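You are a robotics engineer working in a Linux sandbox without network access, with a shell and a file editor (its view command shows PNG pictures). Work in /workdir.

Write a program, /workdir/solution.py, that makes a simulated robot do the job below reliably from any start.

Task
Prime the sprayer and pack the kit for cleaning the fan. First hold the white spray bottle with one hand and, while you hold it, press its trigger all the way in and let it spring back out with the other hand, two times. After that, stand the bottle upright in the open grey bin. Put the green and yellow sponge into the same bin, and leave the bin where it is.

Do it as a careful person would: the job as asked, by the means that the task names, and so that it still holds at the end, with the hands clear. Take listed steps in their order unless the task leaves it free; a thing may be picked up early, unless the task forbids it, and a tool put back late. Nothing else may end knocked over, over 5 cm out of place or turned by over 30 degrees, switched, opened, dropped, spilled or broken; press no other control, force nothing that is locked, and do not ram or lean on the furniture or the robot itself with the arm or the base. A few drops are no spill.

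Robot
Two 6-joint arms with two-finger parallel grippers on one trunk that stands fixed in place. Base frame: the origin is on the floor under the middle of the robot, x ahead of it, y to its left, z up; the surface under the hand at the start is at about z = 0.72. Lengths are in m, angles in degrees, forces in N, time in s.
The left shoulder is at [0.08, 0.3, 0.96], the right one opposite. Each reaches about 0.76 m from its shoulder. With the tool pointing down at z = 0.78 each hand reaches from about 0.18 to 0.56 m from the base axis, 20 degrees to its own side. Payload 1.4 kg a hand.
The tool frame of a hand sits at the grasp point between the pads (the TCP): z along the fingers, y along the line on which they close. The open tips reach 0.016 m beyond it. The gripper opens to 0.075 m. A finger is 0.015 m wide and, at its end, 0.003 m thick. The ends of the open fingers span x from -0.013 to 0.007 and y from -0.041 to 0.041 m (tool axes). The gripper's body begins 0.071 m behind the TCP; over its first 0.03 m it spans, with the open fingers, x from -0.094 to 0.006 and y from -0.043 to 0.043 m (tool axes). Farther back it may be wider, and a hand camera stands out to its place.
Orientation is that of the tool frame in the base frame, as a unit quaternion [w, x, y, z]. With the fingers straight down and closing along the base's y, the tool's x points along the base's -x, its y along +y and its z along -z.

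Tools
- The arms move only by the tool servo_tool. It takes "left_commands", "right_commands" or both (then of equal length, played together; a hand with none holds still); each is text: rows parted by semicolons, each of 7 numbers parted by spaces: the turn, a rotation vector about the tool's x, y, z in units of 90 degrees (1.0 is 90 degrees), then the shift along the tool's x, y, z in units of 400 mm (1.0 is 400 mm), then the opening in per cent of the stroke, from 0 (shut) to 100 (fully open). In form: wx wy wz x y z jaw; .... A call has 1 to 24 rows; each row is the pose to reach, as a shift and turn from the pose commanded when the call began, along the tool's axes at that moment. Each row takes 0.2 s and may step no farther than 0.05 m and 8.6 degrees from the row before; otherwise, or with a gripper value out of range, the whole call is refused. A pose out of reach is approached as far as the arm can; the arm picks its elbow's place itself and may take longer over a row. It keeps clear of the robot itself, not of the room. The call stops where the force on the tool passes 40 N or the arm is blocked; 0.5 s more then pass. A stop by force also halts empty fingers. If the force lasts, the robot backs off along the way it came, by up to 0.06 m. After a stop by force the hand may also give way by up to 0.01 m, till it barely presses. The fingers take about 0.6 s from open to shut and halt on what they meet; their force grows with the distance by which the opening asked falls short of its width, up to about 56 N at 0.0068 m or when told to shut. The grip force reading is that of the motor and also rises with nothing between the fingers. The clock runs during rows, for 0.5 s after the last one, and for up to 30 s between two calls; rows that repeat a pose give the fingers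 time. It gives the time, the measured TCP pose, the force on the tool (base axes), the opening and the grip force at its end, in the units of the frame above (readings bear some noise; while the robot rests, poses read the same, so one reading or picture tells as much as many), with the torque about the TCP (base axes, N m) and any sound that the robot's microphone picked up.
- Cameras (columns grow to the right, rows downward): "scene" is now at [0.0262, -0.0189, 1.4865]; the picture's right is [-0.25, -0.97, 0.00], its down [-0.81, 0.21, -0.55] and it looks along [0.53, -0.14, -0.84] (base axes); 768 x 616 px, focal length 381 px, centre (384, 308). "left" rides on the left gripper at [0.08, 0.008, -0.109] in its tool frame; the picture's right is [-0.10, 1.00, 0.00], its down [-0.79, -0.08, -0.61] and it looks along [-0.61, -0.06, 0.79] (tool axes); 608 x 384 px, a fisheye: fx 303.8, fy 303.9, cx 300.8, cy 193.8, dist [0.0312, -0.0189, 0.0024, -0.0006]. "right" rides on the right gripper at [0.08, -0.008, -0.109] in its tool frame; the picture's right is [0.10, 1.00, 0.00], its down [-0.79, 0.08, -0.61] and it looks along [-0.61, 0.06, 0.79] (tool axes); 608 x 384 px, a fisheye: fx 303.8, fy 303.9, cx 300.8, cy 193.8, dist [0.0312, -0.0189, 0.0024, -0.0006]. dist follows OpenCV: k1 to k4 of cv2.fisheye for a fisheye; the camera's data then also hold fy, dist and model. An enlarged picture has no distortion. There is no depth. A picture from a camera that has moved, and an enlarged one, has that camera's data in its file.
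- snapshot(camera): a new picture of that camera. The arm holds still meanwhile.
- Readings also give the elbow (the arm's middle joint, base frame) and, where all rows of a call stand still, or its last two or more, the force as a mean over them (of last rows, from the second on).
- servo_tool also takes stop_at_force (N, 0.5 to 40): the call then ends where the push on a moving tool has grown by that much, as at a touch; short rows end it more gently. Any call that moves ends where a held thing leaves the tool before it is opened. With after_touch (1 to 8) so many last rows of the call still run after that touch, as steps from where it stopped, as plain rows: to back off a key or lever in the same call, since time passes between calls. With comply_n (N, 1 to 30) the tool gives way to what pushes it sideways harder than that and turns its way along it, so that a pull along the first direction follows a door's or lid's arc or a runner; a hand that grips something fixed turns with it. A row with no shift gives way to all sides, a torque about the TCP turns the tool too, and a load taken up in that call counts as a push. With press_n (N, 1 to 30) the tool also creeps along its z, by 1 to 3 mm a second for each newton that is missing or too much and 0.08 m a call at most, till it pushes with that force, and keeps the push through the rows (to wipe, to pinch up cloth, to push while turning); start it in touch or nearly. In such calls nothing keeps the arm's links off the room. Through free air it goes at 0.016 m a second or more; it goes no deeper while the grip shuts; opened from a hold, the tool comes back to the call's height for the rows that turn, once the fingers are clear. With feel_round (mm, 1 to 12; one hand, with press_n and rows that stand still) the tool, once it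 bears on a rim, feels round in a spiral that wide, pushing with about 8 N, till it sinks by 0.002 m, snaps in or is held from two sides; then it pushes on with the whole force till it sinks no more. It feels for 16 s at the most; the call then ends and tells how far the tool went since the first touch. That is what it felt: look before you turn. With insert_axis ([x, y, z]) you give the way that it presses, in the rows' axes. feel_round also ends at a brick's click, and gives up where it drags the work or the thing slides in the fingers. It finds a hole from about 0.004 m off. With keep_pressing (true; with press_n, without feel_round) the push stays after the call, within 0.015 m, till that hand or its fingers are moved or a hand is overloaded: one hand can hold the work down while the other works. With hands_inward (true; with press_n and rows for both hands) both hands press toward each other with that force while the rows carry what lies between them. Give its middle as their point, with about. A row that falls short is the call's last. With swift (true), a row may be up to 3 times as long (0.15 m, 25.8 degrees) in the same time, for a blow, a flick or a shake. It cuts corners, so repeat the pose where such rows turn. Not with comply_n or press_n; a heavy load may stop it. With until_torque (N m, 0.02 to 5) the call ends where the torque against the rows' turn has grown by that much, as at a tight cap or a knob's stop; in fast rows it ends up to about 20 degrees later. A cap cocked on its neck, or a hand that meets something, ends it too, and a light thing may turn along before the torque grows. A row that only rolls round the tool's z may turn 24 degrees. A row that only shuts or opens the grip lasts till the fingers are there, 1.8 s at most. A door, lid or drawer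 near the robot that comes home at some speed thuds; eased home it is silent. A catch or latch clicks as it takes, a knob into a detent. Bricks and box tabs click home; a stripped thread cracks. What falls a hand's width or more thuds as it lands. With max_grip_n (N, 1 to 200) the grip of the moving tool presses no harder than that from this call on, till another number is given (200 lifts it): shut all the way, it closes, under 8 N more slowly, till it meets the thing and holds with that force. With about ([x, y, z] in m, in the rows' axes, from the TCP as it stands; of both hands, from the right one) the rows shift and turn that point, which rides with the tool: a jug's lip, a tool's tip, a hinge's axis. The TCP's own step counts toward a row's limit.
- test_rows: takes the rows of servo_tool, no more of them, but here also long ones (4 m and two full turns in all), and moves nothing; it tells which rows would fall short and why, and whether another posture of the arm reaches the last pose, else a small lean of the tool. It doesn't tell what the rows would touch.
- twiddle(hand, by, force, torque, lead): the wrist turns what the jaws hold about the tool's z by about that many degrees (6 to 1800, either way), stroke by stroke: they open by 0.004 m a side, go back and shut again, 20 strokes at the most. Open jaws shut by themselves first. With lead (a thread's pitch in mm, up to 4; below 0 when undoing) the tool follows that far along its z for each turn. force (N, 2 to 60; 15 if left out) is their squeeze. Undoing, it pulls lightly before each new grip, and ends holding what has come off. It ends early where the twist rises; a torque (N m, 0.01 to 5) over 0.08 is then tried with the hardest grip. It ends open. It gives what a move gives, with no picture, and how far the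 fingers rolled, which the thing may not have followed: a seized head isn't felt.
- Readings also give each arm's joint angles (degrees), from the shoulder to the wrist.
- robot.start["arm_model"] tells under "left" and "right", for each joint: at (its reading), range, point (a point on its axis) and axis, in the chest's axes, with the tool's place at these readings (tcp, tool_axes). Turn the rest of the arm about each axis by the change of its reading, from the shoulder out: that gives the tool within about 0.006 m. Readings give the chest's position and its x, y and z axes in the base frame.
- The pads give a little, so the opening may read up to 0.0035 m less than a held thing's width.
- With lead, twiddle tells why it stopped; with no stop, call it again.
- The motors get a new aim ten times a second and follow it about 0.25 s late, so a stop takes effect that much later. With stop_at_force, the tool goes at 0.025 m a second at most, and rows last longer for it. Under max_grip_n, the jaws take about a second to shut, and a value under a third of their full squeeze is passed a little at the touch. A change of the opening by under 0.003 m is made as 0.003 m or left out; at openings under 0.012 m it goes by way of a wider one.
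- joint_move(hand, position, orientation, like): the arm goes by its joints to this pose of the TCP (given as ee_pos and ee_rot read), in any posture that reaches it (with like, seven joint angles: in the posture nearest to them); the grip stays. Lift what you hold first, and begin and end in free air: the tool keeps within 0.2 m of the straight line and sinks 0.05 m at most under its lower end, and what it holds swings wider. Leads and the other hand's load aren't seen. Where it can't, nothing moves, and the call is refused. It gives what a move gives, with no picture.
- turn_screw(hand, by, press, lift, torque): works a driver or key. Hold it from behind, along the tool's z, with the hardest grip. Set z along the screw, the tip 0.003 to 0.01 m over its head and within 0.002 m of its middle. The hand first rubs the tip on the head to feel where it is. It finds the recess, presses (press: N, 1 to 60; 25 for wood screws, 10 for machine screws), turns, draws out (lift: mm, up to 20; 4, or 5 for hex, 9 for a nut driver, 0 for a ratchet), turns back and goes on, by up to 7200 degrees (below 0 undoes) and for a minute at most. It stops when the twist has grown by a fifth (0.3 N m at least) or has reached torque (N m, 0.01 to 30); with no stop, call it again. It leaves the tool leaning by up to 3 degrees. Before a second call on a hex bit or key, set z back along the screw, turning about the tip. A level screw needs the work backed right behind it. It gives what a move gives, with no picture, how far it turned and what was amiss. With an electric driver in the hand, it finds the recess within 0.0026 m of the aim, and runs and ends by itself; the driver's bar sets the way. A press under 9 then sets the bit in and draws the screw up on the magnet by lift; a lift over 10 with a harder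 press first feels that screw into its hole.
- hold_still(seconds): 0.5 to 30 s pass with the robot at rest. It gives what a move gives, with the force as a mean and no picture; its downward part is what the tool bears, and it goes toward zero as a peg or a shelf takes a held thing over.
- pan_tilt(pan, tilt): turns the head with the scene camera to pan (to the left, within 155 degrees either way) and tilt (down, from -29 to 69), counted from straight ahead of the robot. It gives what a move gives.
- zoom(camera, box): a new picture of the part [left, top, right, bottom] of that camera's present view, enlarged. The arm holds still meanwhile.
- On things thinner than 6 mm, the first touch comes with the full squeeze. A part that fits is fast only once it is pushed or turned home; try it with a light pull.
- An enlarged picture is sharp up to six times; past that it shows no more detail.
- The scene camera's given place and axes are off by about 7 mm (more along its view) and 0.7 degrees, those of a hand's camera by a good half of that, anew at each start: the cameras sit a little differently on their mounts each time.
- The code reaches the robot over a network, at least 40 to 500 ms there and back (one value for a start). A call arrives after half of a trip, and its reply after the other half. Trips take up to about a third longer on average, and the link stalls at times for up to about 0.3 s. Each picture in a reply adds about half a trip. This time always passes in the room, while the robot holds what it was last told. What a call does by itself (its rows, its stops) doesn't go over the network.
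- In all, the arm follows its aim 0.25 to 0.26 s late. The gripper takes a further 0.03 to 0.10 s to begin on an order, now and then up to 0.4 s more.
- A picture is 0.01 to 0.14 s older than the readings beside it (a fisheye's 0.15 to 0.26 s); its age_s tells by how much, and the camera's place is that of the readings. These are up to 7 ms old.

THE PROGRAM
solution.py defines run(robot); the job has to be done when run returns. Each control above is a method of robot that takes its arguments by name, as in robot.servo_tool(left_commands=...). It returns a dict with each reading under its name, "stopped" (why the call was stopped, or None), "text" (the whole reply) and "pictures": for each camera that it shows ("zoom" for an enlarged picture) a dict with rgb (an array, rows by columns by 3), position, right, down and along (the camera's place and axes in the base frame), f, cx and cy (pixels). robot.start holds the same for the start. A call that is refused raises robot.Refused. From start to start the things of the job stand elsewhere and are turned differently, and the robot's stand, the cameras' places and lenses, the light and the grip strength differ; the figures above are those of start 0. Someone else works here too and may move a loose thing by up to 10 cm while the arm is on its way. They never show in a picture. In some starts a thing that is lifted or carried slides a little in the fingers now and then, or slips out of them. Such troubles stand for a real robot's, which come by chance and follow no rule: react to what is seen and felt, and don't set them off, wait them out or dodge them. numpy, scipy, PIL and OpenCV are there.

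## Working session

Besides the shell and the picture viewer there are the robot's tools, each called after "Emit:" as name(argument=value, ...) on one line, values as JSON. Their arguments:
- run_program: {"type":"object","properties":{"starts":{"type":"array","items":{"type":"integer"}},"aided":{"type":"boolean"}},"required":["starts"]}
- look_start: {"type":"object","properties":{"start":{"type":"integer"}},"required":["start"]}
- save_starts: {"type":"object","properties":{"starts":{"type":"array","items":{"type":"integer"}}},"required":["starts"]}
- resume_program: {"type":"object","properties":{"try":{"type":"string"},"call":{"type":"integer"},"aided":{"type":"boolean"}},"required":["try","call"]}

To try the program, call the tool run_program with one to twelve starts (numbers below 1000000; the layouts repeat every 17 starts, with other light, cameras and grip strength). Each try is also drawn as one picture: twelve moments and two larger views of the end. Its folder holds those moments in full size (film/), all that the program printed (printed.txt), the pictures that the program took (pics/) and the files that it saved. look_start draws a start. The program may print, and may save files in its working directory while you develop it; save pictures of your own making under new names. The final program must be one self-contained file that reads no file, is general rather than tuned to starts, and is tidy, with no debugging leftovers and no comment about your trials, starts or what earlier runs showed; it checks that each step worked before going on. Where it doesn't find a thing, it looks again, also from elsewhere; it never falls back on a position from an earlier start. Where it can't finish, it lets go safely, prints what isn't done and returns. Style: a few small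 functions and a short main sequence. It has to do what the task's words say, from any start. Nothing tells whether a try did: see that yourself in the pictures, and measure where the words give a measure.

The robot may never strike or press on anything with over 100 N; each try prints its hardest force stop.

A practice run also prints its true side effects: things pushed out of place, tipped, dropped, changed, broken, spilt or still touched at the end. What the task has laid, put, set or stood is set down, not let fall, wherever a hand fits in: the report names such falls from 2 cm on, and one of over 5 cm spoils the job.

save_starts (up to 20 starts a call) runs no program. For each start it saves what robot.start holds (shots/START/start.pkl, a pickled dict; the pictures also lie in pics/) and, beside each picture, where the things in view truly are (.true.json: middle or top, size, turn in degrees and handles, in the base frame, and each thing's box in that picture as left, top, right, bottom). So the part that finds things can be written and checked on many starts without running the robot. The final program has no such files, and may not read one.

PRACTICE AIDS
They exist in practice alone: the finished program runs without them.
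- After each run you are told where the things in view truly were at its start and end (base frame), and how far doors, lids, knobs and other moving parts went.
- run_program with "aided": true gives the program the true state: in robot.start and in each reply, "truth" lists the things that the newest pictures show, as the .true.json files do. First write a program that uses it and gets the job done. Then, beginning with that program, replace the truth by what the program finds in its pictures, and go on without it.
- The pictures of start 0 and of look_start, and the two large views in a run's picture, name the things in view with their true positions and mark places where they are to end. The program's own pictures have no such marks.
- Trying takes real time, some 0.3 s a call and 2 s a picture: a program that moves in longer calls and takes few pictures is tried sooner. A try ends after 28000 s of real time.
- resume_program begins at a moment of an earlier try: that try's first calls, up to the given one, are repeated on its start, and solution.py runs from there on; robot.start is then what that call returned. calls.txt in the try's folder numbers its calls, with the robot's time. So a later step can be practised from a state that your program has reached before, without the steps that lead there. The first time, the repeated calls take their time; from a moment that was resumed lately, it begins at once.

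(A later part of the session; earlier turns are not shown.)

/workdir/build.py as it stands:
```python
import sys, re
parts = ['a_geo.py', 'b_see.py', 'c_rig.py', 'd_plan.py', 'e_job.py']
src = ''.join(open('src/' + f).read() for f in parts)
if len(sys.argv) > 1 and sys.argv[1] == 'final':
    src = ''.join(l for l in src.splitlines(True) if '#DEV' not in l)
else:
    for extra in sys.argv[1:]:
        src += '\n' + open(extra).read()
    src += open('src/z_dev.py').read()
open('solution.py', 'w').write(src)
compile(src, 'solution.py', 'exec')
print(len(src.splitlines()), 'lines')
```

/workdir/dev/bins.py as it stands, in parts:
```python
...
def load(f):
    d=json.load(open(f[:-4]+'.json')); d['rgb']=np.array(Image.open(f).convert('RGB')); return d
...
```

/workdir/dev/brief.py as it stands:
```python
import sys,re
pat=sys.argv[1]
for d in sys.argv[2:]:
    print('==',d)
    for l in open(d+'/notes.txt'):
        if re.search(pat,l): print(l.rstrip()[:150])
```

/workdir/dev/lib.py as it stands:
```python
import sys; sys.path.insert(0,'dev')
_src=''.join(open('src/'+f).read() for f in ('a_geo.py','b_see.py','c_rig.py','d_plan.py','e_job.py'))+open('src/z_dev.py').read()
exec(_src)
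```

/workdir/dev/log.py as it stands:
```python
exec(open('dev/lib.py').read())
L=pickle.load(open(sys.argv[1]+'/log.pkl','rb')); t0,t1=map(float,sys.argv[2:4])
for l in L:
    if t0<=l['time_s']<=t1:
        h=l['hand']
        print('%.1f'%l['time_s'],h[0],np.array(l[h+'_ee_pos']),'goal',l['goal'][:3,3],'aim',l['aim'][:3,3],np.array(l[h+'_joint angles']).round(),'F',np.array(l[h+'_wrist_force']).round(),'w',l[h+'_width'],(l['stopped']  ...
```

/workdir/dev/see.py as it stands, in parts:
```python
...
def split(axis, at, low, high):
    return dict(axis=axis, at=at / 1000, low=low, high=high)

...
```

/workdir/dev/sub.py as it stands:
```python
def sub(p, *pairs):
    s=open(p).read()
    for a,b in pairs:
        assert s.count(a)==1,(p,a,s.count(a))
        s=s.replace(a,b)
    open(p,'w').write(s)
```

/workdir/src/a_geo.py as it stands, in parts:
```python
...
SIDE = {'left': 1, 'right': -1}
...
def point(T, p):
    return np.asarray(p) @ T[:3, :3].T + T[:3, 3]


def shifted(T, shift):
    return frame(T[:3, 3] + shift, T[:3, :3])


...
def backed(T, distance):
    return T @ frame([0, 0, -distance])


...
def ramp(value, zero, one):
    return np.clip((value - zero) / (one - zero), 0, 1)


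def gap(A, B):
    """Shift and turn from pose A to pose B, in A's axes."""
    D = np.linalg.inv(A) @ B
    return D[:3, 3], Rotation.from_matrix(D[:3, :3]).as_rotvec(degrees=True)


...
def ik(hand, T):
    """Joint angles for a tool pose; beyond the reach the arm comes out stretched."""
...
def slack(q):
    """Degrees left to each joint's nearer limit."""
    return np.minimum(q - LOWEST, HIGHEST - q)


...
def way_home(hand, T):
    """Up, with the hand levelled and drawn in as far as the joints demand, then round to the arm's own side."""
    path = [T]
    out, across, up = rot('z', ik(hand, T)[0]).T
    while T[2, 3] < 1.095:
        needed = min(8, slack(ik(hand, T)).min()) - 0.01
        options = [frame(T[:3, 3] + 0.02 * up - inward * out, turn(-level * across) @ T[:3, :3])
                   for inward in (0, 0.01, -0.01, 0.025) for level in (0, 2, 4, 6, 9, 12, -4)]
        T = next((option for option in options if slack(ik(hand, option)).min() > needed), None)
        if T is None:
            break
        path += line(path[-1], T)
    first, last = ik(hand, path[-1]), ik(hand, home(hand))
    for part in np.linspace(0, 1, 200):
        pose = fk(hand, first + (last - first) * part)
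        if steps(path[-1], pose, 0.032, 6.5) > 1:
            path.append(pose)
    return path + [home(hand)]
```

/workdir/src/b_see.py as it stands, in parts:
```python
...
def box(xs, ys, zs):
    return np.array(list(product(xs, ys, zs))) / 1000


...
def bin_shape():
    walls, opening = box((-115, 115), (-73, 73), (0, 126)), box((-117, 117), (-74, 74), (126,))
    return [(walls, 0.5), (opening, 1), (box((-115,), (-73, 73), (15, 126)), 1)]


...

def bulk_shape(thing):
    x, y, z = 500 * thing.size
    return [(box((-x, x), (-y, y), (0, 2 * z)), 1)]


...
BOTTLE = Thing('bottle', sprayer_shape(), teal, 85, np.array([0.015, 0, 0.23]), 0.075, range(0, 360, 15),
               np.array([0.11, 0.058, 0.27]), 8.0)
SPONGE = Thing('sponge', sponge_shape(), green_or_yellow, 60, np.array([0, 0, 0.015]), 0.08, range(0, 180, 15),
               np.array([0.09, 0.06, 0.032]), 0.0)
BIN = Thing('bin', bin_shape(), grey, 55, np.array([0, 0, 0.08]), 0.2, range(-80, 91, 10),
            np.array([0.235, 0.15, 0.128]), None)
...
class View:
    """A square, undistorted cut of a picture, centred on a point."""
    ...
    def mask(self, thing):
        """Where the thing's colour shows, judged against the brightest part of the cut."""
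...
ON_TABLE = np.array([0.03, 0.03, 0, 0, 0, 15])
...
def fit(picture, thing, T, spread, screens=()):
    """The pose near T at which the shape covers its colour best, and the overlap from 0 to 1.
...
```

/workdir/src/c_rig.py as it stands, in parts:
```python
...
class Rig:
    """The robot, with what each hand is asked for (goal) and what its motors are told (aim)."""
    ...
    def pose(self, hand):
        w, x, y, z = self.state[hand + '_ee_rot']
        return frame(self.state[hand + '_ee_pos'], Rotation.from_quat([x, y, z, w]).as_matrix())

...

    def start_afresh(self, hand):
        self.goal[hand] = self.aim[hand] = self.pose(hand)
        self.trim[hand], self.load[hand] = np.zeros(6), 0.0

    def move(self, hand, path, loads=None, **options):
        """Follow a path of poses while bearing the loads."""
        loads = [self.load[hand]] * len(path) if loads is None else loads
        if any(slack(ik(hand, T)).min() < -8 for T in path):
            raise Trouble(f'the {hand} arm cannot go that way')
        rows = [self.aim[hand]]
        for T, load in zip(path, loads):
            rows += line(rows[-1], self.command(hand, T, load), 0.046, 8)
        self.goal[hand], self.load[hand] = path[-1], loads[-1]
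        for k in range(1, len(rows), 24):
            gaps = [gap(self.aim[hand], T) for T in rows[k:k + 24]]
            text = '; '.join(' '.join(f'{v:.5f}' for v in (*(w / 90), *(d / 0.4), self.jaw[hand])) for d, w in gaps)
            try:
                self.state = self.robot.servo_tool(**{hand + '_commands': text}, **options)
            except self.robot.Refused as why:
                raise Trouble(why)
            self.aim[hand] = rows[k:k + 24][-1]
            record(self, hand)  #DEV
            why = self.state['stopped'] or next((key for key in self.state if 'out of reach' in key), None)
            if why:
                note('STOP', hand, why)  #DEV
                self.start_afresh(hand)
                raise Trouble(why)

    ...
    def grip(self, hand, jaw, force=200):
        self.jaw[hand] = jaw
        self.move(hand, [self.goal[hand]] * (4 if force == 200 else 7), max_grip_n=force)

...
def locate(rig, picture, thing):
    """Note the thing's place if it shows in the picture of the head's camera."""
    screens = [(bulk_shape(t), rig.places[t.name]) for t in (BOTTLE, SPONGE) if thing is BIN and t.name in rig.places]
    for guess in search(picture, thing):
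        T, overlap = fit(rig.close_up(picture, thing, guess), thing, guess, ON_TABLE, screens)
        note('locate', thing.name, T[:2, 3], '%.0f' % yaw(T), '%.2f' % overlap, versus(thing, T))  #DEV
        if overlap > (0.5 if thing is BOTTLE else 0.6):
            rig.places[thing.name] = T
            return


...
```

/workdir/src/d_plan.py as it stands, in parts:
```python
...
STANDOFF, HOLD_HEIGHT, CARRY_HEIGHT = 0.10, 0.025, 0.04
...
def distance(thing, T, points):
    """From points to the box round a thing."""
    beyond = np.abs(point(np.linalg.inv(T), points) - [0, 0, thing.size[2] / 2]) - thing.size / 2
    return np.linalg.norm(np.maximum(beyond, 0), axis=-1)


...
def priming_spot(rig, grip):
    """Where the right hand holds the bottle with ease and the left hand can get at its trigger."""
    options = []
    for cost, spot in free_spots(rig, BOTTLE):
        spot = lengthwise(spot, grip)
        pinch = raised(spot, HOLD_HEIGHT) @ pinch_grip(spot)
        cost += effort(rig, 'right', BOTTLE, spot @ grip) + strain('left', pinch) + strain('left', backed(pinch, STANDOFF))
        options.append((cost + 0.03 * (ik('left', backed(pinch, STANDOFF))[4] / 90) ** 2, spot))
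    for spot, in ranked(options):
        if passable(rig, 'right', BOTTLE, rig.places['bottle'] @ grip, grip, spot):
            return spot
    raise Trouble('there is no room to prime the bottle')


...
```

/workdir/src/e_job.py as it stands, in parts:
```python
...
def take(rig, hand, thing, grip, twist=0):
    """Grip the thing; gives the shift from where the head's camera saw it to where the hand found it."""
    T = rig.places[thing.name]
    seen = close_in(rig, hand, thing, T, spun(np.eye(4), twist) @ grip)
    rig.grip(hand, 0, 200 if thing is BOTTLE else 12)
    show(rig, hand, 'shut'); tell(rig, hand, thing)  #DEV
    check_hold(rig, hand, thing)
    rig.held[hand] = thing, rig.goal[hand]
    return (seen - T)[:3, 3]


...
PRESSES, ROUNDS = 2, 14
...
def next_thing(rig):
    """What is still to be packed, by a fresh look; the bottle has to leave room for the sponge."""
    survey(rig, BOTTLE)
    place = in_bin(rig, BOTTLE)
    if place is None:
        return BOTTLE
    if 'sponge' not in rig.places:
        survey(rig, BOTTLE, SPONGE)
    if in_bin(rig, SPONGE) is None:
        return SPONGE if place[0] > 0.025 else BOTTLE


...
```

View /workdir/tmp/a.png

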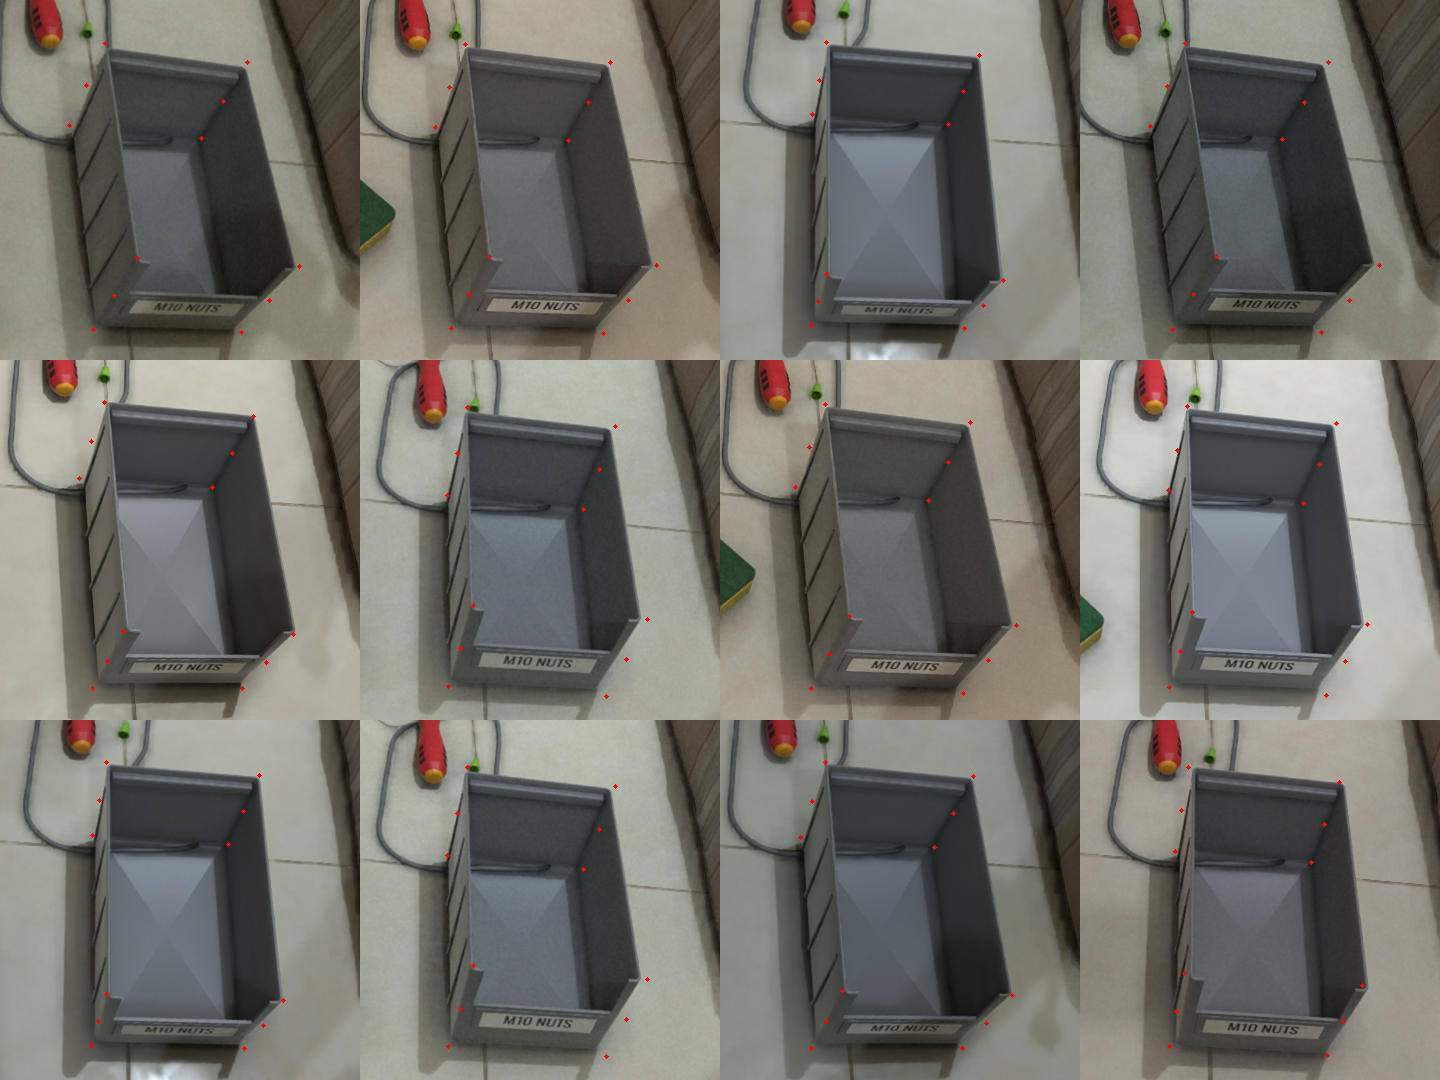

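```bash
cd /workdir && cat > dev/t21.py <<'E'
src=open('dev/bins.py').read().split("if __name__")[0]; exec(src)
C=pickle.load(open('tmp/bins.pkl','rb')); P=[load(c[0]) for c in C]
# mean mask on the front face and left wall
acc={'front':[], 'left':[]}
for (f,T,same,n),p in zip(C,P):
    if n: continue
    v=View(p,point(T,BIN.centre),.2,240); m=v.mask(BIN)
    for k,g in (('front',[(-.1175,y,z) for z in np.arange(.07,-.021,-.01) for y in np.arange(.08,-.081,-.016)]),('left',[(x,.074,z) for z in np.arange(.13,-.021,-.03) for x in np.arange(-.12,.121,.03)])):
        q=(point(T,np.array(g))-v.eye)@v.R; u=(v.f*q[:,:2]/q[:,2:]+119.5).round().astype(int); acc[k].append(m[u[:,1],u[:,0]])
print(np.mean(acc['front'],0).reshape(-1,11).round(1)); print(np.mean(acc['left'],0).reshape(-1,9).round(1))
body=[(np.vstack([box((-52,52),(-31,31),(0,150)),box((-20,20),(-17,17),(200,))]),1),(box((-42,60),(-16,16),(195,272)),1)]
def model(wall,low,label):
    return [(box((-115,115),(-73,73),(0,126)),wall),(box((-117,117),(-74,74),(126,)),1),(box((-116,),(-73,73),(low,126)),1),(box((-117,),(-48,48),(30,56)),label)]
for name,sh in (('old',bin_shape()),('lab',model(.5,15,0)),('lab5',model(.5,3,0)),('lab.3',model(.5,5,.3))):
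    E={0:[],1:[],2:[]}
    for (f,T,same,n),p in zip(C,P):
        S,o=fit(p,BIN._replace(shape=sh),shifted(T,[.008,.005,0]),ON_TABLE,[(body if k=='bottle' else SPONGE.shape,v) for k,v in same.items()])
        E[n].append([*(1000*gap(T,S)[0][:2]),gap(T,S)[1][2],o])
    print(name,*['| %d mean %s sd %s min %.2f'%(n,np.mean(e,0).round(1)[:2],np.std(e,0).round(1)[:3],np.min(e,0)[3]) for n,e in E.items()])
E
python dev/t21.py
```

```text
[[0.3 0.7 1.  1.  1.  1.  1.  1.  1.  0.3 0. ]
 [0.3 0.7 0.4 0.4 0.3 0.3 0.3 0.5 0.3 0.3 0. ]
 [0.3 0.6 0.  0.2 0.4 0.5 0.3 0.1 0.  0.1 0. ]
 [0.4 0.5 0.  0.  0.  0.  0.1 0.1 0.1 0.1 0. ]
 [0.3 0.4 0.4 0.4 0.5 0.6 0.6 0.7 0.6 0.2 0. ]
 [0.1 0.5 0.5 0.5 0.7 0.7 0.9 0.8 0.8 0.2 0. ]
 [0.  0.8 0.7 0.8 0.8 0.7 0.6 0.6 0.7 0.3 0. ]
 [0.  0.5 0.5 0.6 0.6 0.5 0.4 0.2 0.2 0.2 0. ]
 [0.  0.1 0.2 0.3 0.3 0.2 0.2 0.2 0.1 0.1 0. ]
 [0.  0.  0.1 0.2 0.2 0.2 0.1 0.1 0.1 0.1 0. ]]
[[0.8 0.8 0.9 0.9 0.9 0.9 0.9 0.9 0.1]
 [0.5 0.1 0.1 0.1 0.  0.  0.  0.  0. ]
 [0.4 0.1 0.  0.1 0.1 0.1 0.  0.1 0.1]
 [0.3 0.2 0.  0.2 0.1 0.2 0.  0.1 0. ]
 [0.1 0.6 0.7 0.3 0.6 0.3 0.5 0.7 0. ]
 [0.  0.3 0.5 0.6 0.8 0.7 0.8 0.6 0.7]]
old | 0 mean [-0.1  1.4] sd [2.  2.6 0.4] min 0.81 | 1 mean [5.1 0.4] sd [7.4 3.3 0.5] min 0.69 | 2 mean [ 6.2 -0.2] sd [8.1 3.4 0.5] min 0.59
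lab | 0 mean [-0.1  1.4] sd [1.2 2.6 0.4] min 0.84 | 1 mean [0.2 1.1] sd [1.6 2.9 0.3] min 0.75 | 2 mean [-0.6  0.4] sd [1.4 3.2 0.3] min 0.67
lab5 | 0 mean [0.1 1.4] sd [1.5 2.5 0.4] min 0.83 | 1 mean [0.2 1. ] sd [1.6 3.1 0.4] min 0.75 | 2 mean [-0.5  0.4] sd [1.4 3.2 0.4] min 0.66
lab.3 | 0 mean [-0.1  1.5] sd [1.4 2.5 0.3] min 0.83 | 1 mean [0.4 1. ] sd [1.9 3.  0.3] min 0.73 | 2 mean [-0.7  0.6] sd [1.5 3.2 0.3] min 0.66
```

```bash
cd /workdir && python - <<'E'
exec(open('dev/sub.py').read())
sub('src/b_see.py',
('''    return [(walls, 0.5), (opening, 1), (box((-115,), (-73, 73), (15, 126)), 1)]
''','''    front, label = box((-116,), (-73, 73), (15, 126)), box((-117,), (-48, 48), (30, 56))
    return [(walls, 0.5), (opening, 1), (front, 1), (label, 0)]
'''),
('''def bulk_shape(thing):
    x, y, z = 500 * thing.size
    return [(box((-x, x), (-y, y), (0, 2 * z)), 1)]
''','''def whole_bottle_shape():
    body = np.vstack([box((-52, 52), (-31, 31), (0, 150)), box((-20, 20), (-17, 17), (200,))])
    return [(body, 1), (box((-42, 60), (-16, 16), (195, 272)), 1)]
'''))
sub('src/c_rig.py',
('''    screens = [(bulk_shape(t), rig.places[t.name]) for t in (BOTTLE, SPONGE) if thing is BIN and t.name in rig.places]
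''','''    outlines = {'bottle': whole_bottle_shape(), 'sponge': SPONGE.shape}
    screens = [(outlines[name], T) for name, T in rig.places.items() if thing is BIN]
'''),
('''        if overlap > (0.5 if thing is BOTTLE else 0.6):
''','''        half_hidden = rig.bench is not None and distance(BIN, rig.bench, point(T, thing.centre)) == 0
        if overlap > (0.5 if half_hidden or thing is BOTTLE else 0.65):
'''),
('''    def start_afresh(self, hand):
        self.goal[hand] = self.aim[hand] = self.pose(hand)
        self.trim[hand], self.load[hand] = np.zeros(6), 0.0
''','''    def start_afresh(self, hand):
        """After a stop the motors of both arms are told to stay where they are."""
        self.aim = {side: self.pose(side) for side in SIDE}
        self.goal[hand], self.trim[hand], self.load[hand] = self.pose(hand), np.zeros(6), 0.0
'''),
('''        if any(slack(ik(hand, T)).min() < -8 for T in path):
''','''        least = min(-8, slack(ik(hand, self.goal[hand])).min() - 1)
        if any(slack(ik(hand, T)).min() < least for T in path):
'''))
sub('src/a_geo.py',
('''    """Up, with the hand levelled and drawn in as far as the joints demand, then round to the arm's own side."""''',
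'''    """Up, with the hand levelled as far as the joints demand; then the arm folds and swings to its own side."""'''),
("needed = min(8, slack(ik(hand, T)).min()) - 0.01","needed = np.clip(slack(ik(hand, T)).min(), -5, 8) - 0.01"),
("first + (last - first) * part)","first + (last - first) * np.r_[part ** 2, [1 - (1 - part) ** 2] * 5])"))
sub('src/d_plan.py',
('''        options.append((cost + 0.03 * (ik('left', backed(pinch, STANDOFF))[4] / 90) ** 2, spot))
''','''        swing, *_, bend, _ = ik('left', backed(pinch, STANDOFF))
        options.append((cost + 0.03 * (bend / 90) ** 2 + 0.03 * ramp(swing, -62, -80), spot))
'''))
sub('src/e_job.py',
("rig.grip(hand, 0, 200 if thing is BOTTLE else 12)","rig.grip(hand, 0, 200 if thing is BOTTLE else 5)"),
("    if place is None:\n        return BOTTLE","    if place is None or rig.presses < PRESSES:\n        return BOTTLE"))
open('dev/primed.py','w').write('''
_init = Rig.__init__
def _primed(self, robot):
    _init(self, robot); self.presses = 2
Rig.__init__ = _primed
''')
E
python build.py dev/primed.py; grep -E ' (21[0-2]\.[0-9]) s' runs/022_start1/calls.txt | cut -c1-60;  grep -E ' (17[3-4]\.[0-9]) s' runs/022_start9/calls.txt | cut -c1-60; grep -n "stop\b\|measured" -r runs/022_start6/calls.txt | head -3; (python dev/t13.py 0 > tmp/p0.txt & python dev/t13.py 1 > tmp/p1.txt; wait); sort -n tmp/p0.txt tmp/p1.txt | sed 's/|sp.*//; s/^\(..\).*|prime/\1/'
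```

```text
1061 lines
135 212.1 s servo_tool
136 212.2 s snapshot
137 212.6 s zoom
138 212.9 s zoom
98 174.6 s servo_tool
99 174.8 s snapshot
 0 [ 0.559 -0.04 ] 60 0.063 [-35. 139.   5.] stow 0.076 clear 0.032 
 1 [0.469 0.01 ] -165 0.062 [ -5. 140. -70.] stow 0.068 clear 0.032 
 2 [0.469 0.035] -90 0.051 [-64. 144.  64.] stow 0.060 clear 0.023 
 3 [0.559 0.01 ] 30 0.073 [ -7. 127. -53.] stow 0.075 clear 0.032 
 4 [ 0.519 -0.04 ] 75 0.053 [-52. 141.  37.] stow 0.059 clear 0.031 
 5 [ 0.609 -0.015] -120 0.080 [-32. 131.   2.] stow 0.087 clear 0.029 
 6 [ 0.519 -0.065] -105 0.051 [-58. 131.  43.] stow 0.058 clear 0.026 
 7 [0.469 0.01 ] -165 0.066 [ -5. 140. -70.] stow 0.073 clear 0.032 
 8 [0.489 0.01 ] 90 0.052 [-60. 143.  60.] stow 0.065 clear 0.030 
 9 [0.519 0.035] -105 0.064 [-48. 150.  33.] stow 0.072 clear 0.026 
10 [0.469 0.135] -150 0.077 [ 14. 154. -74.] stow 0.081 clear 0.032 
11 [ 0.569 -0.065] 60 0.065 [-38. 133.   8.] stow 0.068 clear 0.029 
12 [ 0.539 -0.04 ] -105 0.057 [-53. 133.  38.] stow 0.068 clear 0.031 
13 [ 0.519 -0.09 ] 75 0.049 [-57. 131.  42.] stow 0.058 clear 0.031 
14 [ 0.519 -0.04 ] -105 0.053 [-56. 136.  41.] stow 0.059 clear 0.031 
15 [0.369 0.06 ] -165 0.053 [  5. 164. -80.] stow 0.058 clear 0.032 
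16 [ 0.519 -0.09 ] 75 0.049 [-57. 131.  42.] stow 0.058 clear 0.031 
```

```bash
cd /workdir && sed -i 's/ramp(swing, -62, -80)/ramp(swing, -68, -85)/' src/d_plan.py && python build.py dev/primed.py
```

```text
1061 lines
```

Emit:
resume_program(try="runs/022_start1", call=135, aided=true)

```text
start 1: the program ran to its end; ended at 255 s after 32 calls; force stops 0; side effects: none; picture: runs/023_start1/film.png
truly, at the start (base frame, m): spray bottle middle [0.55, 0.149, 0.855], turned 161.0 degrees; spray bottle trigger middle [0.585, 0.137, 0.945], turned to -0.0 degrees (shut 0.0, open 20.0); parts bin middle [0.549, -0.29, 0.784], turned -90.0 degrees; sponge middle [0.524, -0.109, 0.736]
truly, at the end (base frame, m): spray bottle middle [0.599, -0.288, 0.862], turned -1.0 degrees; spray bottle trigger middle [0.555, -0.288, 0.949], turned to -0.0 degrees (shut 0.0, open 20.0); parts bin middle [0.552, -0.29, 0.783], turned -90.0 degrees; sponge middle [0.495, -0.291, 0.741]
truly, parts that move: spray bottle trigger turns from 0 (shut) to 20 (open) degrees: -0 at the start, -0 to 20 on the way, -0 at the end; fan rotor turns from 0 (shut) to 360 (open) degrees: 0 at the start, 0 to 0 on the way, 0 at the end
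Done: the sprayer is primed and stands in the bin with the sponge.
```

Emit:
resume_program(try="runs/022_start9", call=98, aided=true)

```text
start 9: the program ran to its end; ended at 223 s after 33 calls; force stops 0; side effects: none; picture: runs/024_start9/film.png
truly, at the start (base frame, m): spray bottle middle [0.382, 0.317, 0.855], turned -71.0 degrees; spray bottle trigger middle [0.37, 0.352, 0.945], turned to -0.0 degrees (shut 0.0, open 20.0); parts bin middle [0.449, -0.14, 0.784], turned -90.0 degrees; sponge middle [0.37, 0.018, 0.736]; pivot nut middle [0.65, 0.221, 0.723], turned -70.0 degrees; pivot bolt middle [0.633, 0.189, 0.725], turned -93.0 degrees; speed knob middle [0.626, 0.15, 0.737], turned -50.0 degrees; front guard middle [0.843, 0.229, 0.93], turned 18.0 degrees; fan rotor middle [0.865, 0.228, 0.899], turned to 0.0 degrees (shut 0.0, open 360.0); cross-head screwdriver middle [0.775, -0.044, 0.733], turned 93.0 degrees
truly, at the end (base frame, m): spray bottle middle [0.482, -0.136, 0.859], turned -1.0 degrees; spray bottle trigger middle [0.445, -0.135, 0.949], turned to -0.0 degrees (shut 0.0, open 20.0); parts bin middle [0.447, -0.134, 0.782], turned -92.0 degrees; sponge middle [0.383, -0.129, 0.74]
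truly, parts that move: spray bottle trigger turns from 0 (shut) to 20 (open) degrees: -0 at the start, -0 to 20 on the way, -0 at the end; fan rotor turns from 0 (shut) to 360 (open) degrees: 0 at the start, 0 to 0 on the way, 0 at the end
Done: the sprayer is primed and stands in the bin with the sponge.
```

```bash
cd /workdir && cat runs/023_start1/notes.txt runs/024_start9/notes.txt | grep -v mount | cut -c1-130; python build.py
```

```text
214.5 locate bottle [ 0.598 -0.291] 176 0.78 vs truth [-7. -3. -7.] -3
214.5 locate sponge [ 0.52  -0.106] 135 0.98 vs truth [-4.  3. -0.] 0
214.5 locate bin [ 0.55  -0.286] -0 0.73 vs truth [-2.  4.  0.] -0
214.5 final grip sponge 0.000 pitch 53
223.4 sight right sponge [ 3. -7. -3.] [ 2.6 -0.5  3.2] 0.97 vs truth [-2. -4. -3.] 3
225.2 sight right sponge [ 1. -1. -1.] [ 2.8 -1.8  0.2] 0.97 vs truth [-1. -5. -4.] 3
229.5 close right [ 0.519 -0.115  0.738] err [-4. -2. -1.] lead 6 w 0.075 0.1
232.5 shut right [ 0.52  -0.114  0.738] err [-3. -1. -1.] lead 6 w 0.0582 2.8
232.5       truth sponge [0.521, -0.114, 0.736] 0.752 tilt None yaw 135 trig -0.0
239.4 carried right [ 0.491 -0.291  0.81 ] err [-3.  0.  1.] lead 3 w 0.0579 2.8
239.4       truth sponge [0.492, -0.29, 0.812] 0.829 tilt None yaw 176 trig -0.0
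243.8 down right [ 0.494 -0.292  0.744] err [-0. -1.  3.] lead 4 w 0.0579 3.1
243.8       truth sponge [0.494, -0.29, 0.746] 0.763 tilt None yaw 176 trig -0.0
245.4 open right [ 0.494 -0.292  0.744] err [-0. -1.  0.] lead 1 w 0.0749 0.0
245.4       truth sponge [0.495, -0.291, 0.741] 0.757 tilt None yaw 175 trig -0.0
253.8 locate bottle [ 0.598 -0.291] 177 0.78 vs truth [-7. -2. -7.] -2
253.8 locate sponge [ 0.51  -0.292] -6 0.72 vs truth [15. -1. -5.] -1
253.8 locate bin [ 0.549 -0.286] -0 0.67 vs truth [-3.  4.  0.] -0
177.2 locate bottle [ 0.489 -0.154] 180 0.85 vs truth [ -0. -13.  -5.] -1
177.2 locate sponge [0.424 0.033] 10 0.97 vs truth [ -5. -13.  -0.] 0
177.2 locate bin [ 0.445 -0.15 ] 1 0.80 vs truth [ -5. -10.   0.] 1
177.2 final grip sponge 0.003 pitch 58
186.8 sight right sponge [ 2. 32. 12.] [ 1.8 -2.  -1.1] 0.97 vs truth [-2. 19. 12.] -1
188.9 sight right sponge [-5.  0. -2.] [ 1.7 -2.  -0.1] 0.96 vs truth [-7. 19. 10.] -1
193.5 close right [0.421 0.064 0.754] err [-0. -1.  1.] lead 5 w 0.0749 0.0
196.8 shut right [0.422 0.065 0.753] err [ 0. -0.  1.] lead 5 w 0.0574 2.7
196.8       truth sponge [0.429, 0.05, 0.736] 0.752 tilt None yaw -170 trig -0.0
204.0 carried right [ 0.382 -0.12   0.825] err [ 0. -3.  2.] lead 4 w 0.0574 2.7
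204.0       truth sponge [0.386, -0.129, 0.809] 0.825 tilt None yaw -178 trig -0.0
209.7 down right [ 0.381 -0.118  0.755] err [-0. -1.  1.] lead 5 w 0.0542 4.3
209.7       truth sponge [0.386, -0.128, 0.741] 0.757 tilt None yaw -179 trig -0.0
211.6 open right [ 0.383 -0.12   0.755] err [ 2. -3.  0.] lead 7 w 0.0749 0.0
211.6       truth sponge [0.384, -0.127, 0.74] 0.756 tilt None yaw 176 trig -0.0
221.2 locate bottle [ 0.487 -0.148] 177 0.85 vs truth [ -1. -12.  -4.] -2
221.2 locate sponge [ 0.397 -0.143] -2 0.76 vs truth [ 14. -14.  -4.] -0
221.2 locate bin [ 0.441 -0.143] -3 0.80 vs truth [-6. -9.  0.] -1
1055 lines
```

Emit:
run_program(starts=[6,11,12,13,14,15,16], aided=true)

```text
start 6: the program ran to its end; ended at 180 s after 106 calls; force stops 0; side effects: none; picture: runs/025_start6/film.png
truly, at the start (base frame, m): spray bottle middle [0.323, 0.23, 0.855], turned 14.0 degrees; spray bottle trigger middle [0.287, 0.221, 0.945], turned to -0.0 degrees (shut 0.0, open 20.0); parts bin middle [0.449, -0.24, 0.784], turned -90.0 degrees; sponge middle [0.459, 0.088, 0.736]; pivot nut middle [0.65, 0.121, 0.723], turned -70.0 degrees; pivot bolt middle [0.633, 0.089, 0.725], turned -93.0 degrees; swing cord toggle middle [0.711, -0.2, 0.725], turned -98.0 degrees; speed knob middle [0.626, 0.05, 0.737], turned -50.0 degrees; cross-head screwdriver middle [0.775, -0.144, 0.733], turned 93.0 degrees; mains cord middle [0.75, -0.179, 0.732]
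truly, at the end (base frame, m): spray bottle middle [0.488, -0.244, 0.861], turned 0.0 degrees; spray bottle trigger middle [0.447, -0.248, 0.949], turned to -0.0 degrees (shut 0.0, open 20.0); parts bin middle [0.45, -0.24, 0.783], turned -90.0 degrees; sponge middle [0.391, -0.23, 0.741]
truly, parts that move: spray bottle trigger turns from 0 (shut) to 20 (open) degrees: -0 at the start, -0 to 20 on the way, -0 at the end; fan rotor turns from 0 (shut) to 360 (open) degrees: 0 at the start, 0 to 0 on the way, 0 at the end; clamp screw turns from 0 (shut) to 1440 (open) degrees: 720 at the start, 720 to 720 on the way, 720 at the end
Done: the sprayer is primed and stands in the bin with the sponge.

start 11: the program ran to its end; ended at 166 s after 105 calls; force stops 0; side effects: none; picture: runs/025_start11/film.png
truly, at the start (base frame, m): spray bottle middle [0.59, 0.284, 0.855], turned 135.0 degrees; spray bottle trigger middle [0.616, 0.259, 0.945], turned to -0.0 degrees (shut 0.0, open 20.0); parts bin middle [0.499, -0.24, 0.784], turned -90.0 degrees; sponge middle [0.457, -0.015, 0.736]; pivot nut middle [0.7, 0.121, 0.723], turned -70.0 degrees; pivot bolt middle [0.683, 0.089, 0.725], turned -93.0 degrees; speed knob middle [0.676, 0.05, 0.737], turned -50.0 degrees; swing cord toggle middle [0.761, -0.2, 0.725], turned -98.0 degrees; cross-head screwdriver middle [0.825, -0.144, 0.733], turned 93.0 degrees; mains cord middle [0.8, -0.179, 0.732]
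truly, at the end (base frame, m): spray bottle middle [0.542, -0.227, 0.862], turned 180.0 degrees; spray bottle trigger middle [0.572, -0.228, 0.954], turned to -0.0 degrees (shut 0.0, open 20.0); parts bin middle [0.5, -0.24, 0.783], turned -90.0 degrees; sponge middle [0.446, -0.241, 0.741]
truly, parts that move: spray bottle trigger turns from 0 (shut) to 20 (open) degrees: -0 at the start, -0 to 20 on the way, -0 at the end; fan rotor turns from 0 (shut) to 360 (open) degrees: 0 at the start, 0 to 0 on the way, 0 at the end; clamp screw turns from 0 (shut) to 1440 (open) degrees: 720 at the start, 720 to 720 on the way, 720 at the end
Done: the sprayer is primed and stands in the bin with the sponge.

start 12: the program ran to its end; ended at 216 s after 131 calls; force stops 0; side effects: none; picture: runs/025_start12/film.png
truly, at the start (base frame, m): spray bottle middle [0.489, 0.132, 0.855], turned -107.0 degrees; spray bottle trigger middle [0.499, 0.168, 0.945], turned to -0.0 degrees (shut 0.0, open 20.0); parts bin middle [0.499, -0.24, 0.784], turned -90.0 degrees; sponge middle [0.42, -0.036, 0.736]; pivot nut middle [0.7, 0.121, 0.723], turned -70.0 degrees; pivot bolt middle [0.683, 0.089, 0.725], turned -93.0 degrees; speed knob middle [0.676, 0.05, 0.737], turned -50.0 degrees; cross-head screwdriver middle [0.825, -0.144, 0.733], turned 93.0 degrees; mains cord middle [0.8, -0.179, 0.732]
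truly, at the end (base frame, m): spray bottle middle [0.538, -0.244, 0.86], turned 2.0 degrees; spray bottle trigger middle [0.5, -0.246, 0.949], turned to -0.0 degrees (shut 0.0, open 20.0); parts bin middle [0.5, -0.24, 0.783], turned -90.0 degrees; sponge middle [0.441, -0.237, 0.741]
truly, parts that move: spray bottle trigger turns from 0 (shut) to 20 (open) degrees: -0 at the start, -0 to 20 on the way, -0 at the end; fan rotor turns from 0 (shut) to 360 (open) degrees: 0 at the start, 0 to 0 on the way, 0 at the end
Done: the sprayer is primed and stands in the bin with the sponge.

start 13: the program ran to its end; ended at 262 s after 128 calls; force stops 0; side effects: none; picture: runs/025_start13/film.png
truly, at the start (base frame, m): spray bottle middle [0.412, 0.256, 0.855], turned 132.0 degrees; spray bottle trigger middle [0.436, 0.229, 0.945], turned to -0.0 degrees (shut 0.0, open 20.0); parts bin middle [0.449, -0.29, 0.784], turned -90.0 degrees; sponge middle [0.334, -0.118, 0.736]; pivot nut middle [0.65, 0.071, 0.723], turned -70.0 degrees; pivot bolt middle [0.633, 0.039, 0.725], turned -93.0 degrees; speed knob middle [0.626, 0.0, 0.737], turned -50.0 degrees; swing cord toggle middle [0.711, -0.25, 0.725], turned -98.0 degrees; cross-head screwdriver middle [0.775, -0.194, 0.733], turned 93.0 degrees; mains cord middle [0.75, -0.229, 0.732]; front guard middle [0.843, 0.079, 0.93], turned 18.0 degrees; fan rotor middle [0.865, 0.078, 0.899], turned to 0.0 degrees (shut 0.0, open 360.0)
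truly, at the end (base frame, m): spray bottle middle [0.489, -0.283, 0.859], turned 180.0 degrees; spray bottle trigger middle [0.525, -0.284, 0.95], turned to -0.0 degrees (shut 0.0, open 20.0); parts bin middle [0.448, -0.288, 0.783], turned -91.0 degrees; sponge middle [0.386, -0.278, 0.741]
truly, parts that move: spray bottle trigger turns from 0 (shut) to 20 (open) degrees: -0 at the start, -0 to 20 on the way, -0 at the end; fan rotor turns from 0 (shut) to 360 (open) degrees: 0 at the start, 0 to 0 on the way, 0 at the end
Done: the sprayer is primed and stands in the bin with the sponge.

start 14: the program ran to its end; ended at 210 s after 127 calls; force stops 0; side effects: none; picture: runs/025_start14/film.png
truly, at the start (base frame, m): spray bottle middle [0.464, 0.108, 0.855], turned 46.0 degrees; spray bottle trigger middle [0.439, 0.082, 0.945], turned to -0.0 degrees (shut 0.0, open 20.0); parts bin middle [0.449, -0.24, 0.784], turned -90.0 degrees; sponge middle [0.318, -0.081, 0.736]; pivot nut middle [0.65, 0.121, 0.723], turned -70.0 degrees; pivot bolt middle [0.633, 0.089, 0.725], turned -93.0 degrees; swing cord toggle middle [0.711, -0.2, 0.725], turned -98.0 degrees; speed knob middle [0.626, 0.05, 0.737], turned -50.0 degrees; cross-head screwdriver middle [0.775, -0.144, 0.733], turned 93.0 degrees; mains cord middle [0.75, -0.179, 0.732]
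truly, at the end (base frame, m): spray bottle middle [0.492, -0.262, 0.862], turned 0.0 degrees; spray bottle trigger middle [0.45, -0.267, 0.949], turned to -0.0 degrees (shut 0.0, open 20.0); parts bin middle [0.45, -0.24, 0.783], turned -89.0 degrees; sponge middle [0.397, -0.246, 0.741]
truly, parts that move: spray bottle trigger turns from 0 (shut) to 20 (open) degrees: -0 at the start, -0 to 20 on the way, -0 at the end; fan rotor turns from 0 (shut) to 360 (open) degrees: 0 at the start, 0 to 0 on the way, 0 at the end
Done: the sprayer is primed and stands in the bin with the sponge.

start 15: the program ran to its end; ended at 575 s after 311 calls; force stops 0; side effects: none; picture: runs/025_start15/film.png
truly, at the start (base frame, m): spray bottle middle [0.47, 0.154, 0.855], turned 8.0 degrees; spray bottle trigger middle [0.433, 0.148, 0.945], turned to -0.0 degrees (shut 0.0, open 20.0); parts bin middle [0.449, -0.24, 0.784], turned -90.0 degrees; sponge middle [0.469, -0.042, 0.736]; pivot nut middle [0.65, 0.121, 0.723], turned -70.0 degrees; pivot bolt middle [0.633, 0.089, 0.725], turned -93.0 degrees; swing cord toggle middle [0.711, -0.2, 0.725], turned -98.0 degrees; speed knob middle [0.626, 0.05, 0.737], turned -50.0 degrees; cross-head screwdriver middle [0.775, -0.144, 0.733], turned 93.0 degrees; mains cord middle [0.75, -0.179, 0.732]
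truly, at the end (base frame, m): spray bottle middle [0.504, -0.234, 0.862], turned 1.0 degrees; spray bottle trigger middle [0.46, -0.236, 0.949], turned to -0.0 degrees (shut 0.0, open 20.0); parts bin middle [0.457, -0.239, 0.783], turned -91.0 degrees; sponge middle [0.48, -0.027, 0.736]
truly, parts that move: spray bottle trigger turns from 0 (shut) to 20 (open) degrees: -0 at the start, -0 to 20 on the way, -0 at the end; fan rotor turns from 0 (shut) to 360 (open) degrees: 0 at the start, 0 to 0 on the way, 0 at the end; clamp screw turns from 0 (shut) to 1440 (open) degrees: 720 at the start, 720 to 720 on the way, 720 at the end
Not done: the sponge is not seen in the bin (last trouble: the right hand has no good hold of the sponge).

start 16: the program ran to its end; ended at 252 s after 133 calls; force stops 0; side effects: none; picture: runs/025_start16/film.png
truly, at the start (base frame, m): spray bottle middle [0.534, 0.121, 0.855], turned -134.0 degrees; spray bottle trigger middle [0.559, 0.147, 0.945], turned to -0.0 degrees (shut 0.0, open 20.0); parts bin middle [0.449, -0.29, 0.784], turned -90.0 degrees; sponge middle [0.375, 0.022, 0.736]; cross-head screwdriver middle [0.775, -0.194, 0.733], turned 93.0 degrees; pivot nut middle [0.65, 0.071, 0.723], turned -70.0 degrees; pivot bolt middle [0.633, 0.039, 0.725], turned -93.0 degrees; mains cord middle [0.75, -0.229, 0.732]; speed knob middle [0.626, 0.0, 0.737], turned -50.0 degrees
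truly, at the end (base frame, m): spray bottle middle [0.5, -0.298, 0.862], turned 177.0 degrees; spray bottle trigger middle [0.53, -0.303, 0.955], turned to -0.0 degrees (shut 0.0, open 20.0); parts bin middle [0.45, -0.29, 0.783], turned -90.0 degrees; sponge middle [0.401, -0.29, 0.741]
truly, parts that move: spray bottle trigger turns from 0 (shut) to 20 (open) degrees: -0 at the start, -0 to 20 on the way, -0 at the end; fan rotor turns from 0 (shut) to 360 (open) degrees: 0 at the start, 0 to 0 on the way, 0 at the end; clamp screw turns from 0 (shut) to 1440 (open) degrees: 720 at the start, 720 to 720 on the way, 720 at the end
Done: the sprayer is primed and stands in the bin with the sponge.
```

```bash
cd /workdir && python dev/brief.py 'TROUBLE|prime at' runs/025* | cut -c1-120 | awk '!(/sponge/ && n++>1)'; grep -E 'sponge' runs/025_start15/notes.txt | grep -v locate | head -14 | cut -c1-130;  grep -E 'shut' runs/025*/notes.txt runs/02[34]*/notes.txt | grep -v 'w 0.02' | cut -d' ' -f1,3,12- | awk '{print $1,$2,$(NF-1),$NF}' | uniq | tr '\n' ';'
```

```text
== runs/025_start11
 70.6 prime at [ 0.577 -0.051  0.748] 60 [-34.  41. 106. -56.   3.  -0.]
== runs/025_start12
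 70.5 prime at [ 0.579 -0.025  0.755] -135 [-30.  38. 110. -58. -15.   1.]
== runs/025_start13
 88.1 prime at [ 0.524 -0.071  0.764] 75 [-46.  36. 111. -58.  32.   1.]
== runs/025_start14
 73.1 prime at [ 0.472 -0.056  0.75 ] -90 [-57.  39. 110. -59.  57.   0.]
== runs/025_start15
 33.6 TROUBLE stopped in row 11 (left hand): the held thing left the tool; the commanded pose is now the measured one
 98.8 prime at [0.484 0.081 0.737] -105 [-36.  23. 142. -74.  21.  -1.]
177.9 TROUBLE the right hand has no good hold of the sponge
213.3 TROUBLE the right hand has no good hold of the sponge
== runs/025_start16
 86.7 prime at [ 0.539 -0.091  0.743] 75 [-46.  42. 105. -58.  31.   0.]
== runs/025_start6
 74.7 prime at [ 0.527 -0.059  0.753] -105 [-48.  39. 109. -59.  33.   1.]
154.3 final grip sponge 0.000 pitch 58
163.1 sight right sponge [ 8. 17. -1.] [-0.6 -0.3 -0.6] 0.98 vs truth [-7.  9. -1.] -1
164.9 sight right sponge [ 2. -0. -1.] [-0.9 -0.9 -0.1] 0.98 vs truth [-5.  8. -2.] -1
177.9       truth sponge [0.483, -0.012, 0.736] 0.752 tilt None yaw -164 trig -0.0
177.9 TROUBLE the right hand has no good hold of the sponge
189.9 final grip sponge 0.000 pitch 53
198.4 sight right sponge [ 8. 16. -1.] [ 1.   0.2 -1.2] 0.97 vs truth [-7.  8. -1.] -0
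200.3 sight right sponge [ 5.  0. -0.] [ 1.2  0.4 -0.6] 0.97 vs truth [-2.  8. -1.] -1
213.3       truth sponge [0.478, -0.041, 0.736] 0.752 tilt None yaw -171 trig -0.0
213.3 TROUBLE the right hand has no good hold of the sponge
225.8 final grip sponge 0.000 pitch 53
234.3 sight right sponge [ 9. 17. -1.] [ 0.8  0.5 -0.9] 0.97 vs truth [-5.  8. -1.] -0
236.2 sight right sponge [ 3. -1. -2.] [ 0.9  0.4 -0.3] 0.97 vs truth [-2.  7. -3.] -0
249.0       truth sponge [0.478, -0.04, 0.736] 0.752 tilt None yaw -170 trig -0.0
runs/025_start11/notes.txt:142.7 right 0.0572 3.1;runs/025_start12/notes.txt:150.1 left 0.0536 4.8;runs/025_start12/notes.txt:192.4 right 0.0585 2.9;runs/025_start13/notes.txt:186.0 left 0.0581 2.7;runs/025_start13/notes.txt:233.2 right 0.0581 3.2;runs/025_start14/notes.txt:151.9 left 0.0582 3.2;runs/025_start14/notes.txt:187.7 right 0.0579 3.2;runs/025_start15/notes.txt:177.9 right 0.0 44.8;runs/025_start15/notes.txt:213.3 right 0.0 21.5;runs/025_start15/notes.txt:249.0 right 0.0 0.0;runs/025_start15/notes.txt:284.7 right 0.0 17.5;runs/025_start15/notes.txt:320.3 right 0.0 44.7;runs/025_start15/notes.txt:360.4 right 0.0 0.1;runs/025_start15/notes.txt:401.1 right 0.0 0.1;runs/025_start15/notes.txt:441.9 right 0.0 0.0;runs/025_start15/notes.txt:482.9 right 0.0 18.2;runs/025_start15/notes.txt:523.1 right 0.0 14.8;runs/025_start15/notes.txt:563.1 right 0.0 13.1;runs/025_start16/notes.txt:179.5 left 0.0583 3.2;runs/025_start16/notes.txt:224.1 right 0.0552 4.1;runs/025_start6/notes.txt:154.4 right 0.0549 4.5;runs/023_start1/notes.txt:232.5 right 0.0582 2.8;runs/024_start9/notes.txt:196.8 right 0.0574 2.7;
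```

```bash
cd /workdir && python dev/log.py runs/025_start15 160 180 | cut -c1-190; awk '$1>154 && $1<216' runs/025_start15/notes.txt | cut -c1-130 | grep -v mount; ls runs/025_start15/pics | grep right.png | sed -n 7,14p | tr '\n' ' '
```

```text
161.1 r [ 0.418 -0.025  1.007] goal [ 0.403 -0.039  0.828] aim [ 0.403 -0.039  0.968] [ 43.  18.   0.  82.  49. 116.  50.] F [1. 2. 4.] w 0.0749  []
163.1 r [ 0.437 -0.007  0.873] goal [ 0.403 -0.039  0.828] aim [ 0.403 -0.039  0.828] [ 43.  28.   0.  99.  22. 116.  50.] F [-1.  0.  2.] w 0.0749  []
164.9 r [0.465 0.008 0.84 ] goal [ 0.431 -0.026  0.793] aim [ 0.431 -0.026  0.793] [ 42.  38.   0.  91.  20. 116.  50.] F [-2. -1.  2.] w 0.0749  []
166.6 r [0.481 0.007 0.824] goal [ 0.444 -0.029  0.775] aim [ 0.444 -0.029  0.775] [ 41.  42.   0.  88.  19. 115.  48.] F [-4. -3.  0.] w 0.0749  []
167.6 r [ 0.47  -0.004  0.799] goal [ 0.444 -0.029  0.775] aim [ 0.424 -0.049  0.75 ] [ 40.  44.   0.  89.  21. 115.  49.] F [-1. -2.  2.] w 0.0749  []
168.7 r [ 0.471 -0.004  0.799] goal [ 0.444 -0.029  0.775] aim [ 0.425 -0.049  0.751] [ 40.  44.   0.  89.  21. 115.  49.] F [-2. -1.  1.] w 0.0749  []
169.7 r [ 0.471 -0.005  0.799] goal [ 0.444 -0.029  0.775] aim [ 0.427 -0.05   0.753] [ 40.  44.   0.  89.  21. 115.  49.] F [-1. -1.  0.] w 0.0749  []
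171.3 r [ 0.491 -0.011  0.769] goal [ 0.464 -0.034  0.741] aim [ 0.445 -0.055  0.719] [ 38.  50.   0.  84.  19. 115.  48.] F [-4. -3.  3.] w 0.0749  []
177.9 r [ 0.497 -0.009  0.77 ] goal [ 0.464 -0.034  0.741] aim [ 0.445 -0.055  0.719] [ 38.  51.   0.  84.  18. 115.  48.] F [-0.  0.  1.] w 0.0  []
179.6 r [ 0.497 -0.009  0.769] goal [ 0.464 -0.034  0.741] aim [ 0.445 -0.055  0.719] [ 38.  51.   0.  84.  18. 115.  48.] F [1. 1. 2.] w 0.0  []
154.3 locate bottle [ 0.496 -0.251] 179 0.78 vs truth [-13. -16.  -7.] -2
154.3 locate sponge [ 0.454 -0.051] 167 0.96 vs truth [-15.  -9.   0.] -1
154.3 locate bin [ 0.444 -0.25 ] -0 0.77 vs truth [-13. -11.   0.] 1
154.3 final grip sponge 0.000 pitch 58
163.1 sight right sponge [ 8. 17. -1.] [-0.6 -0.3 -0.6] 0.98 vs truth [-7.  9. -1.] -1
164.9 sight right sponge [ 2. -0. -1.] [-0.9 -0.9 -0.1] 0.98 vs truth [-5.  8. -2.] -1
171.3 close right [ 0.491 -0.011  0.769] err [27. 23. 29.] lead 81 w 0.0749 0.1
177.9 shut right [ 0.497 -0.009  0.77 ] err [32. 24. 29.] lead 85 w 0.0 44.8
177.9       truth sponge [0.483, -0.012, 0.736] 0.752 tilt None yaw -164 trig -0.0
177.9 TROUBLE the right hand has no good hold of the sponge
189.9 locate bottle [ 0.496 -0.251] 179 0.78 vs truth [-13. -16.  -7.] -2
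189.9 locate sponge [ 0.463 -0.049] 10 0.96 vs truth [-15.  -8.   0.] 1
189.9 locate bin [ 0.444 -0.25 ] -0 0.77 vs truth [-13. -11.   0.] 1
189.9 final grip sponge 0.000 pitch 53
198.4 sight right sponge [ 8. 16. -1.] [ 1.   0.2 -1.2] 0.97 vs truth [-7.  8. -1.] -0
200.3 sight right sponge [ 5.  0. -0.] [ 1.2  0.4 -0.6] 0.97 vs truth [-2.  8. -1.] -1
206.6 close right [ 0.505 -0.011  0.773] err [29. 22. 31.] lead 80 w 0.0745 0.0
213.3 shut right [ 0.508 -0.009  0.774] err [32. 24. 32.] lead 83 w 0.0 21.5
213.3       truth sponge [0.478, -0.041, 0.736] 0.752 tilt None yaw -171 trig -0.0
213.3 TROUBLE the right hand has no good hold of the sponge
106_right.png 108_right.png 110_right.png 120_right.png 122_right.png 130_right.png 142_right.png 145_right.png 
```

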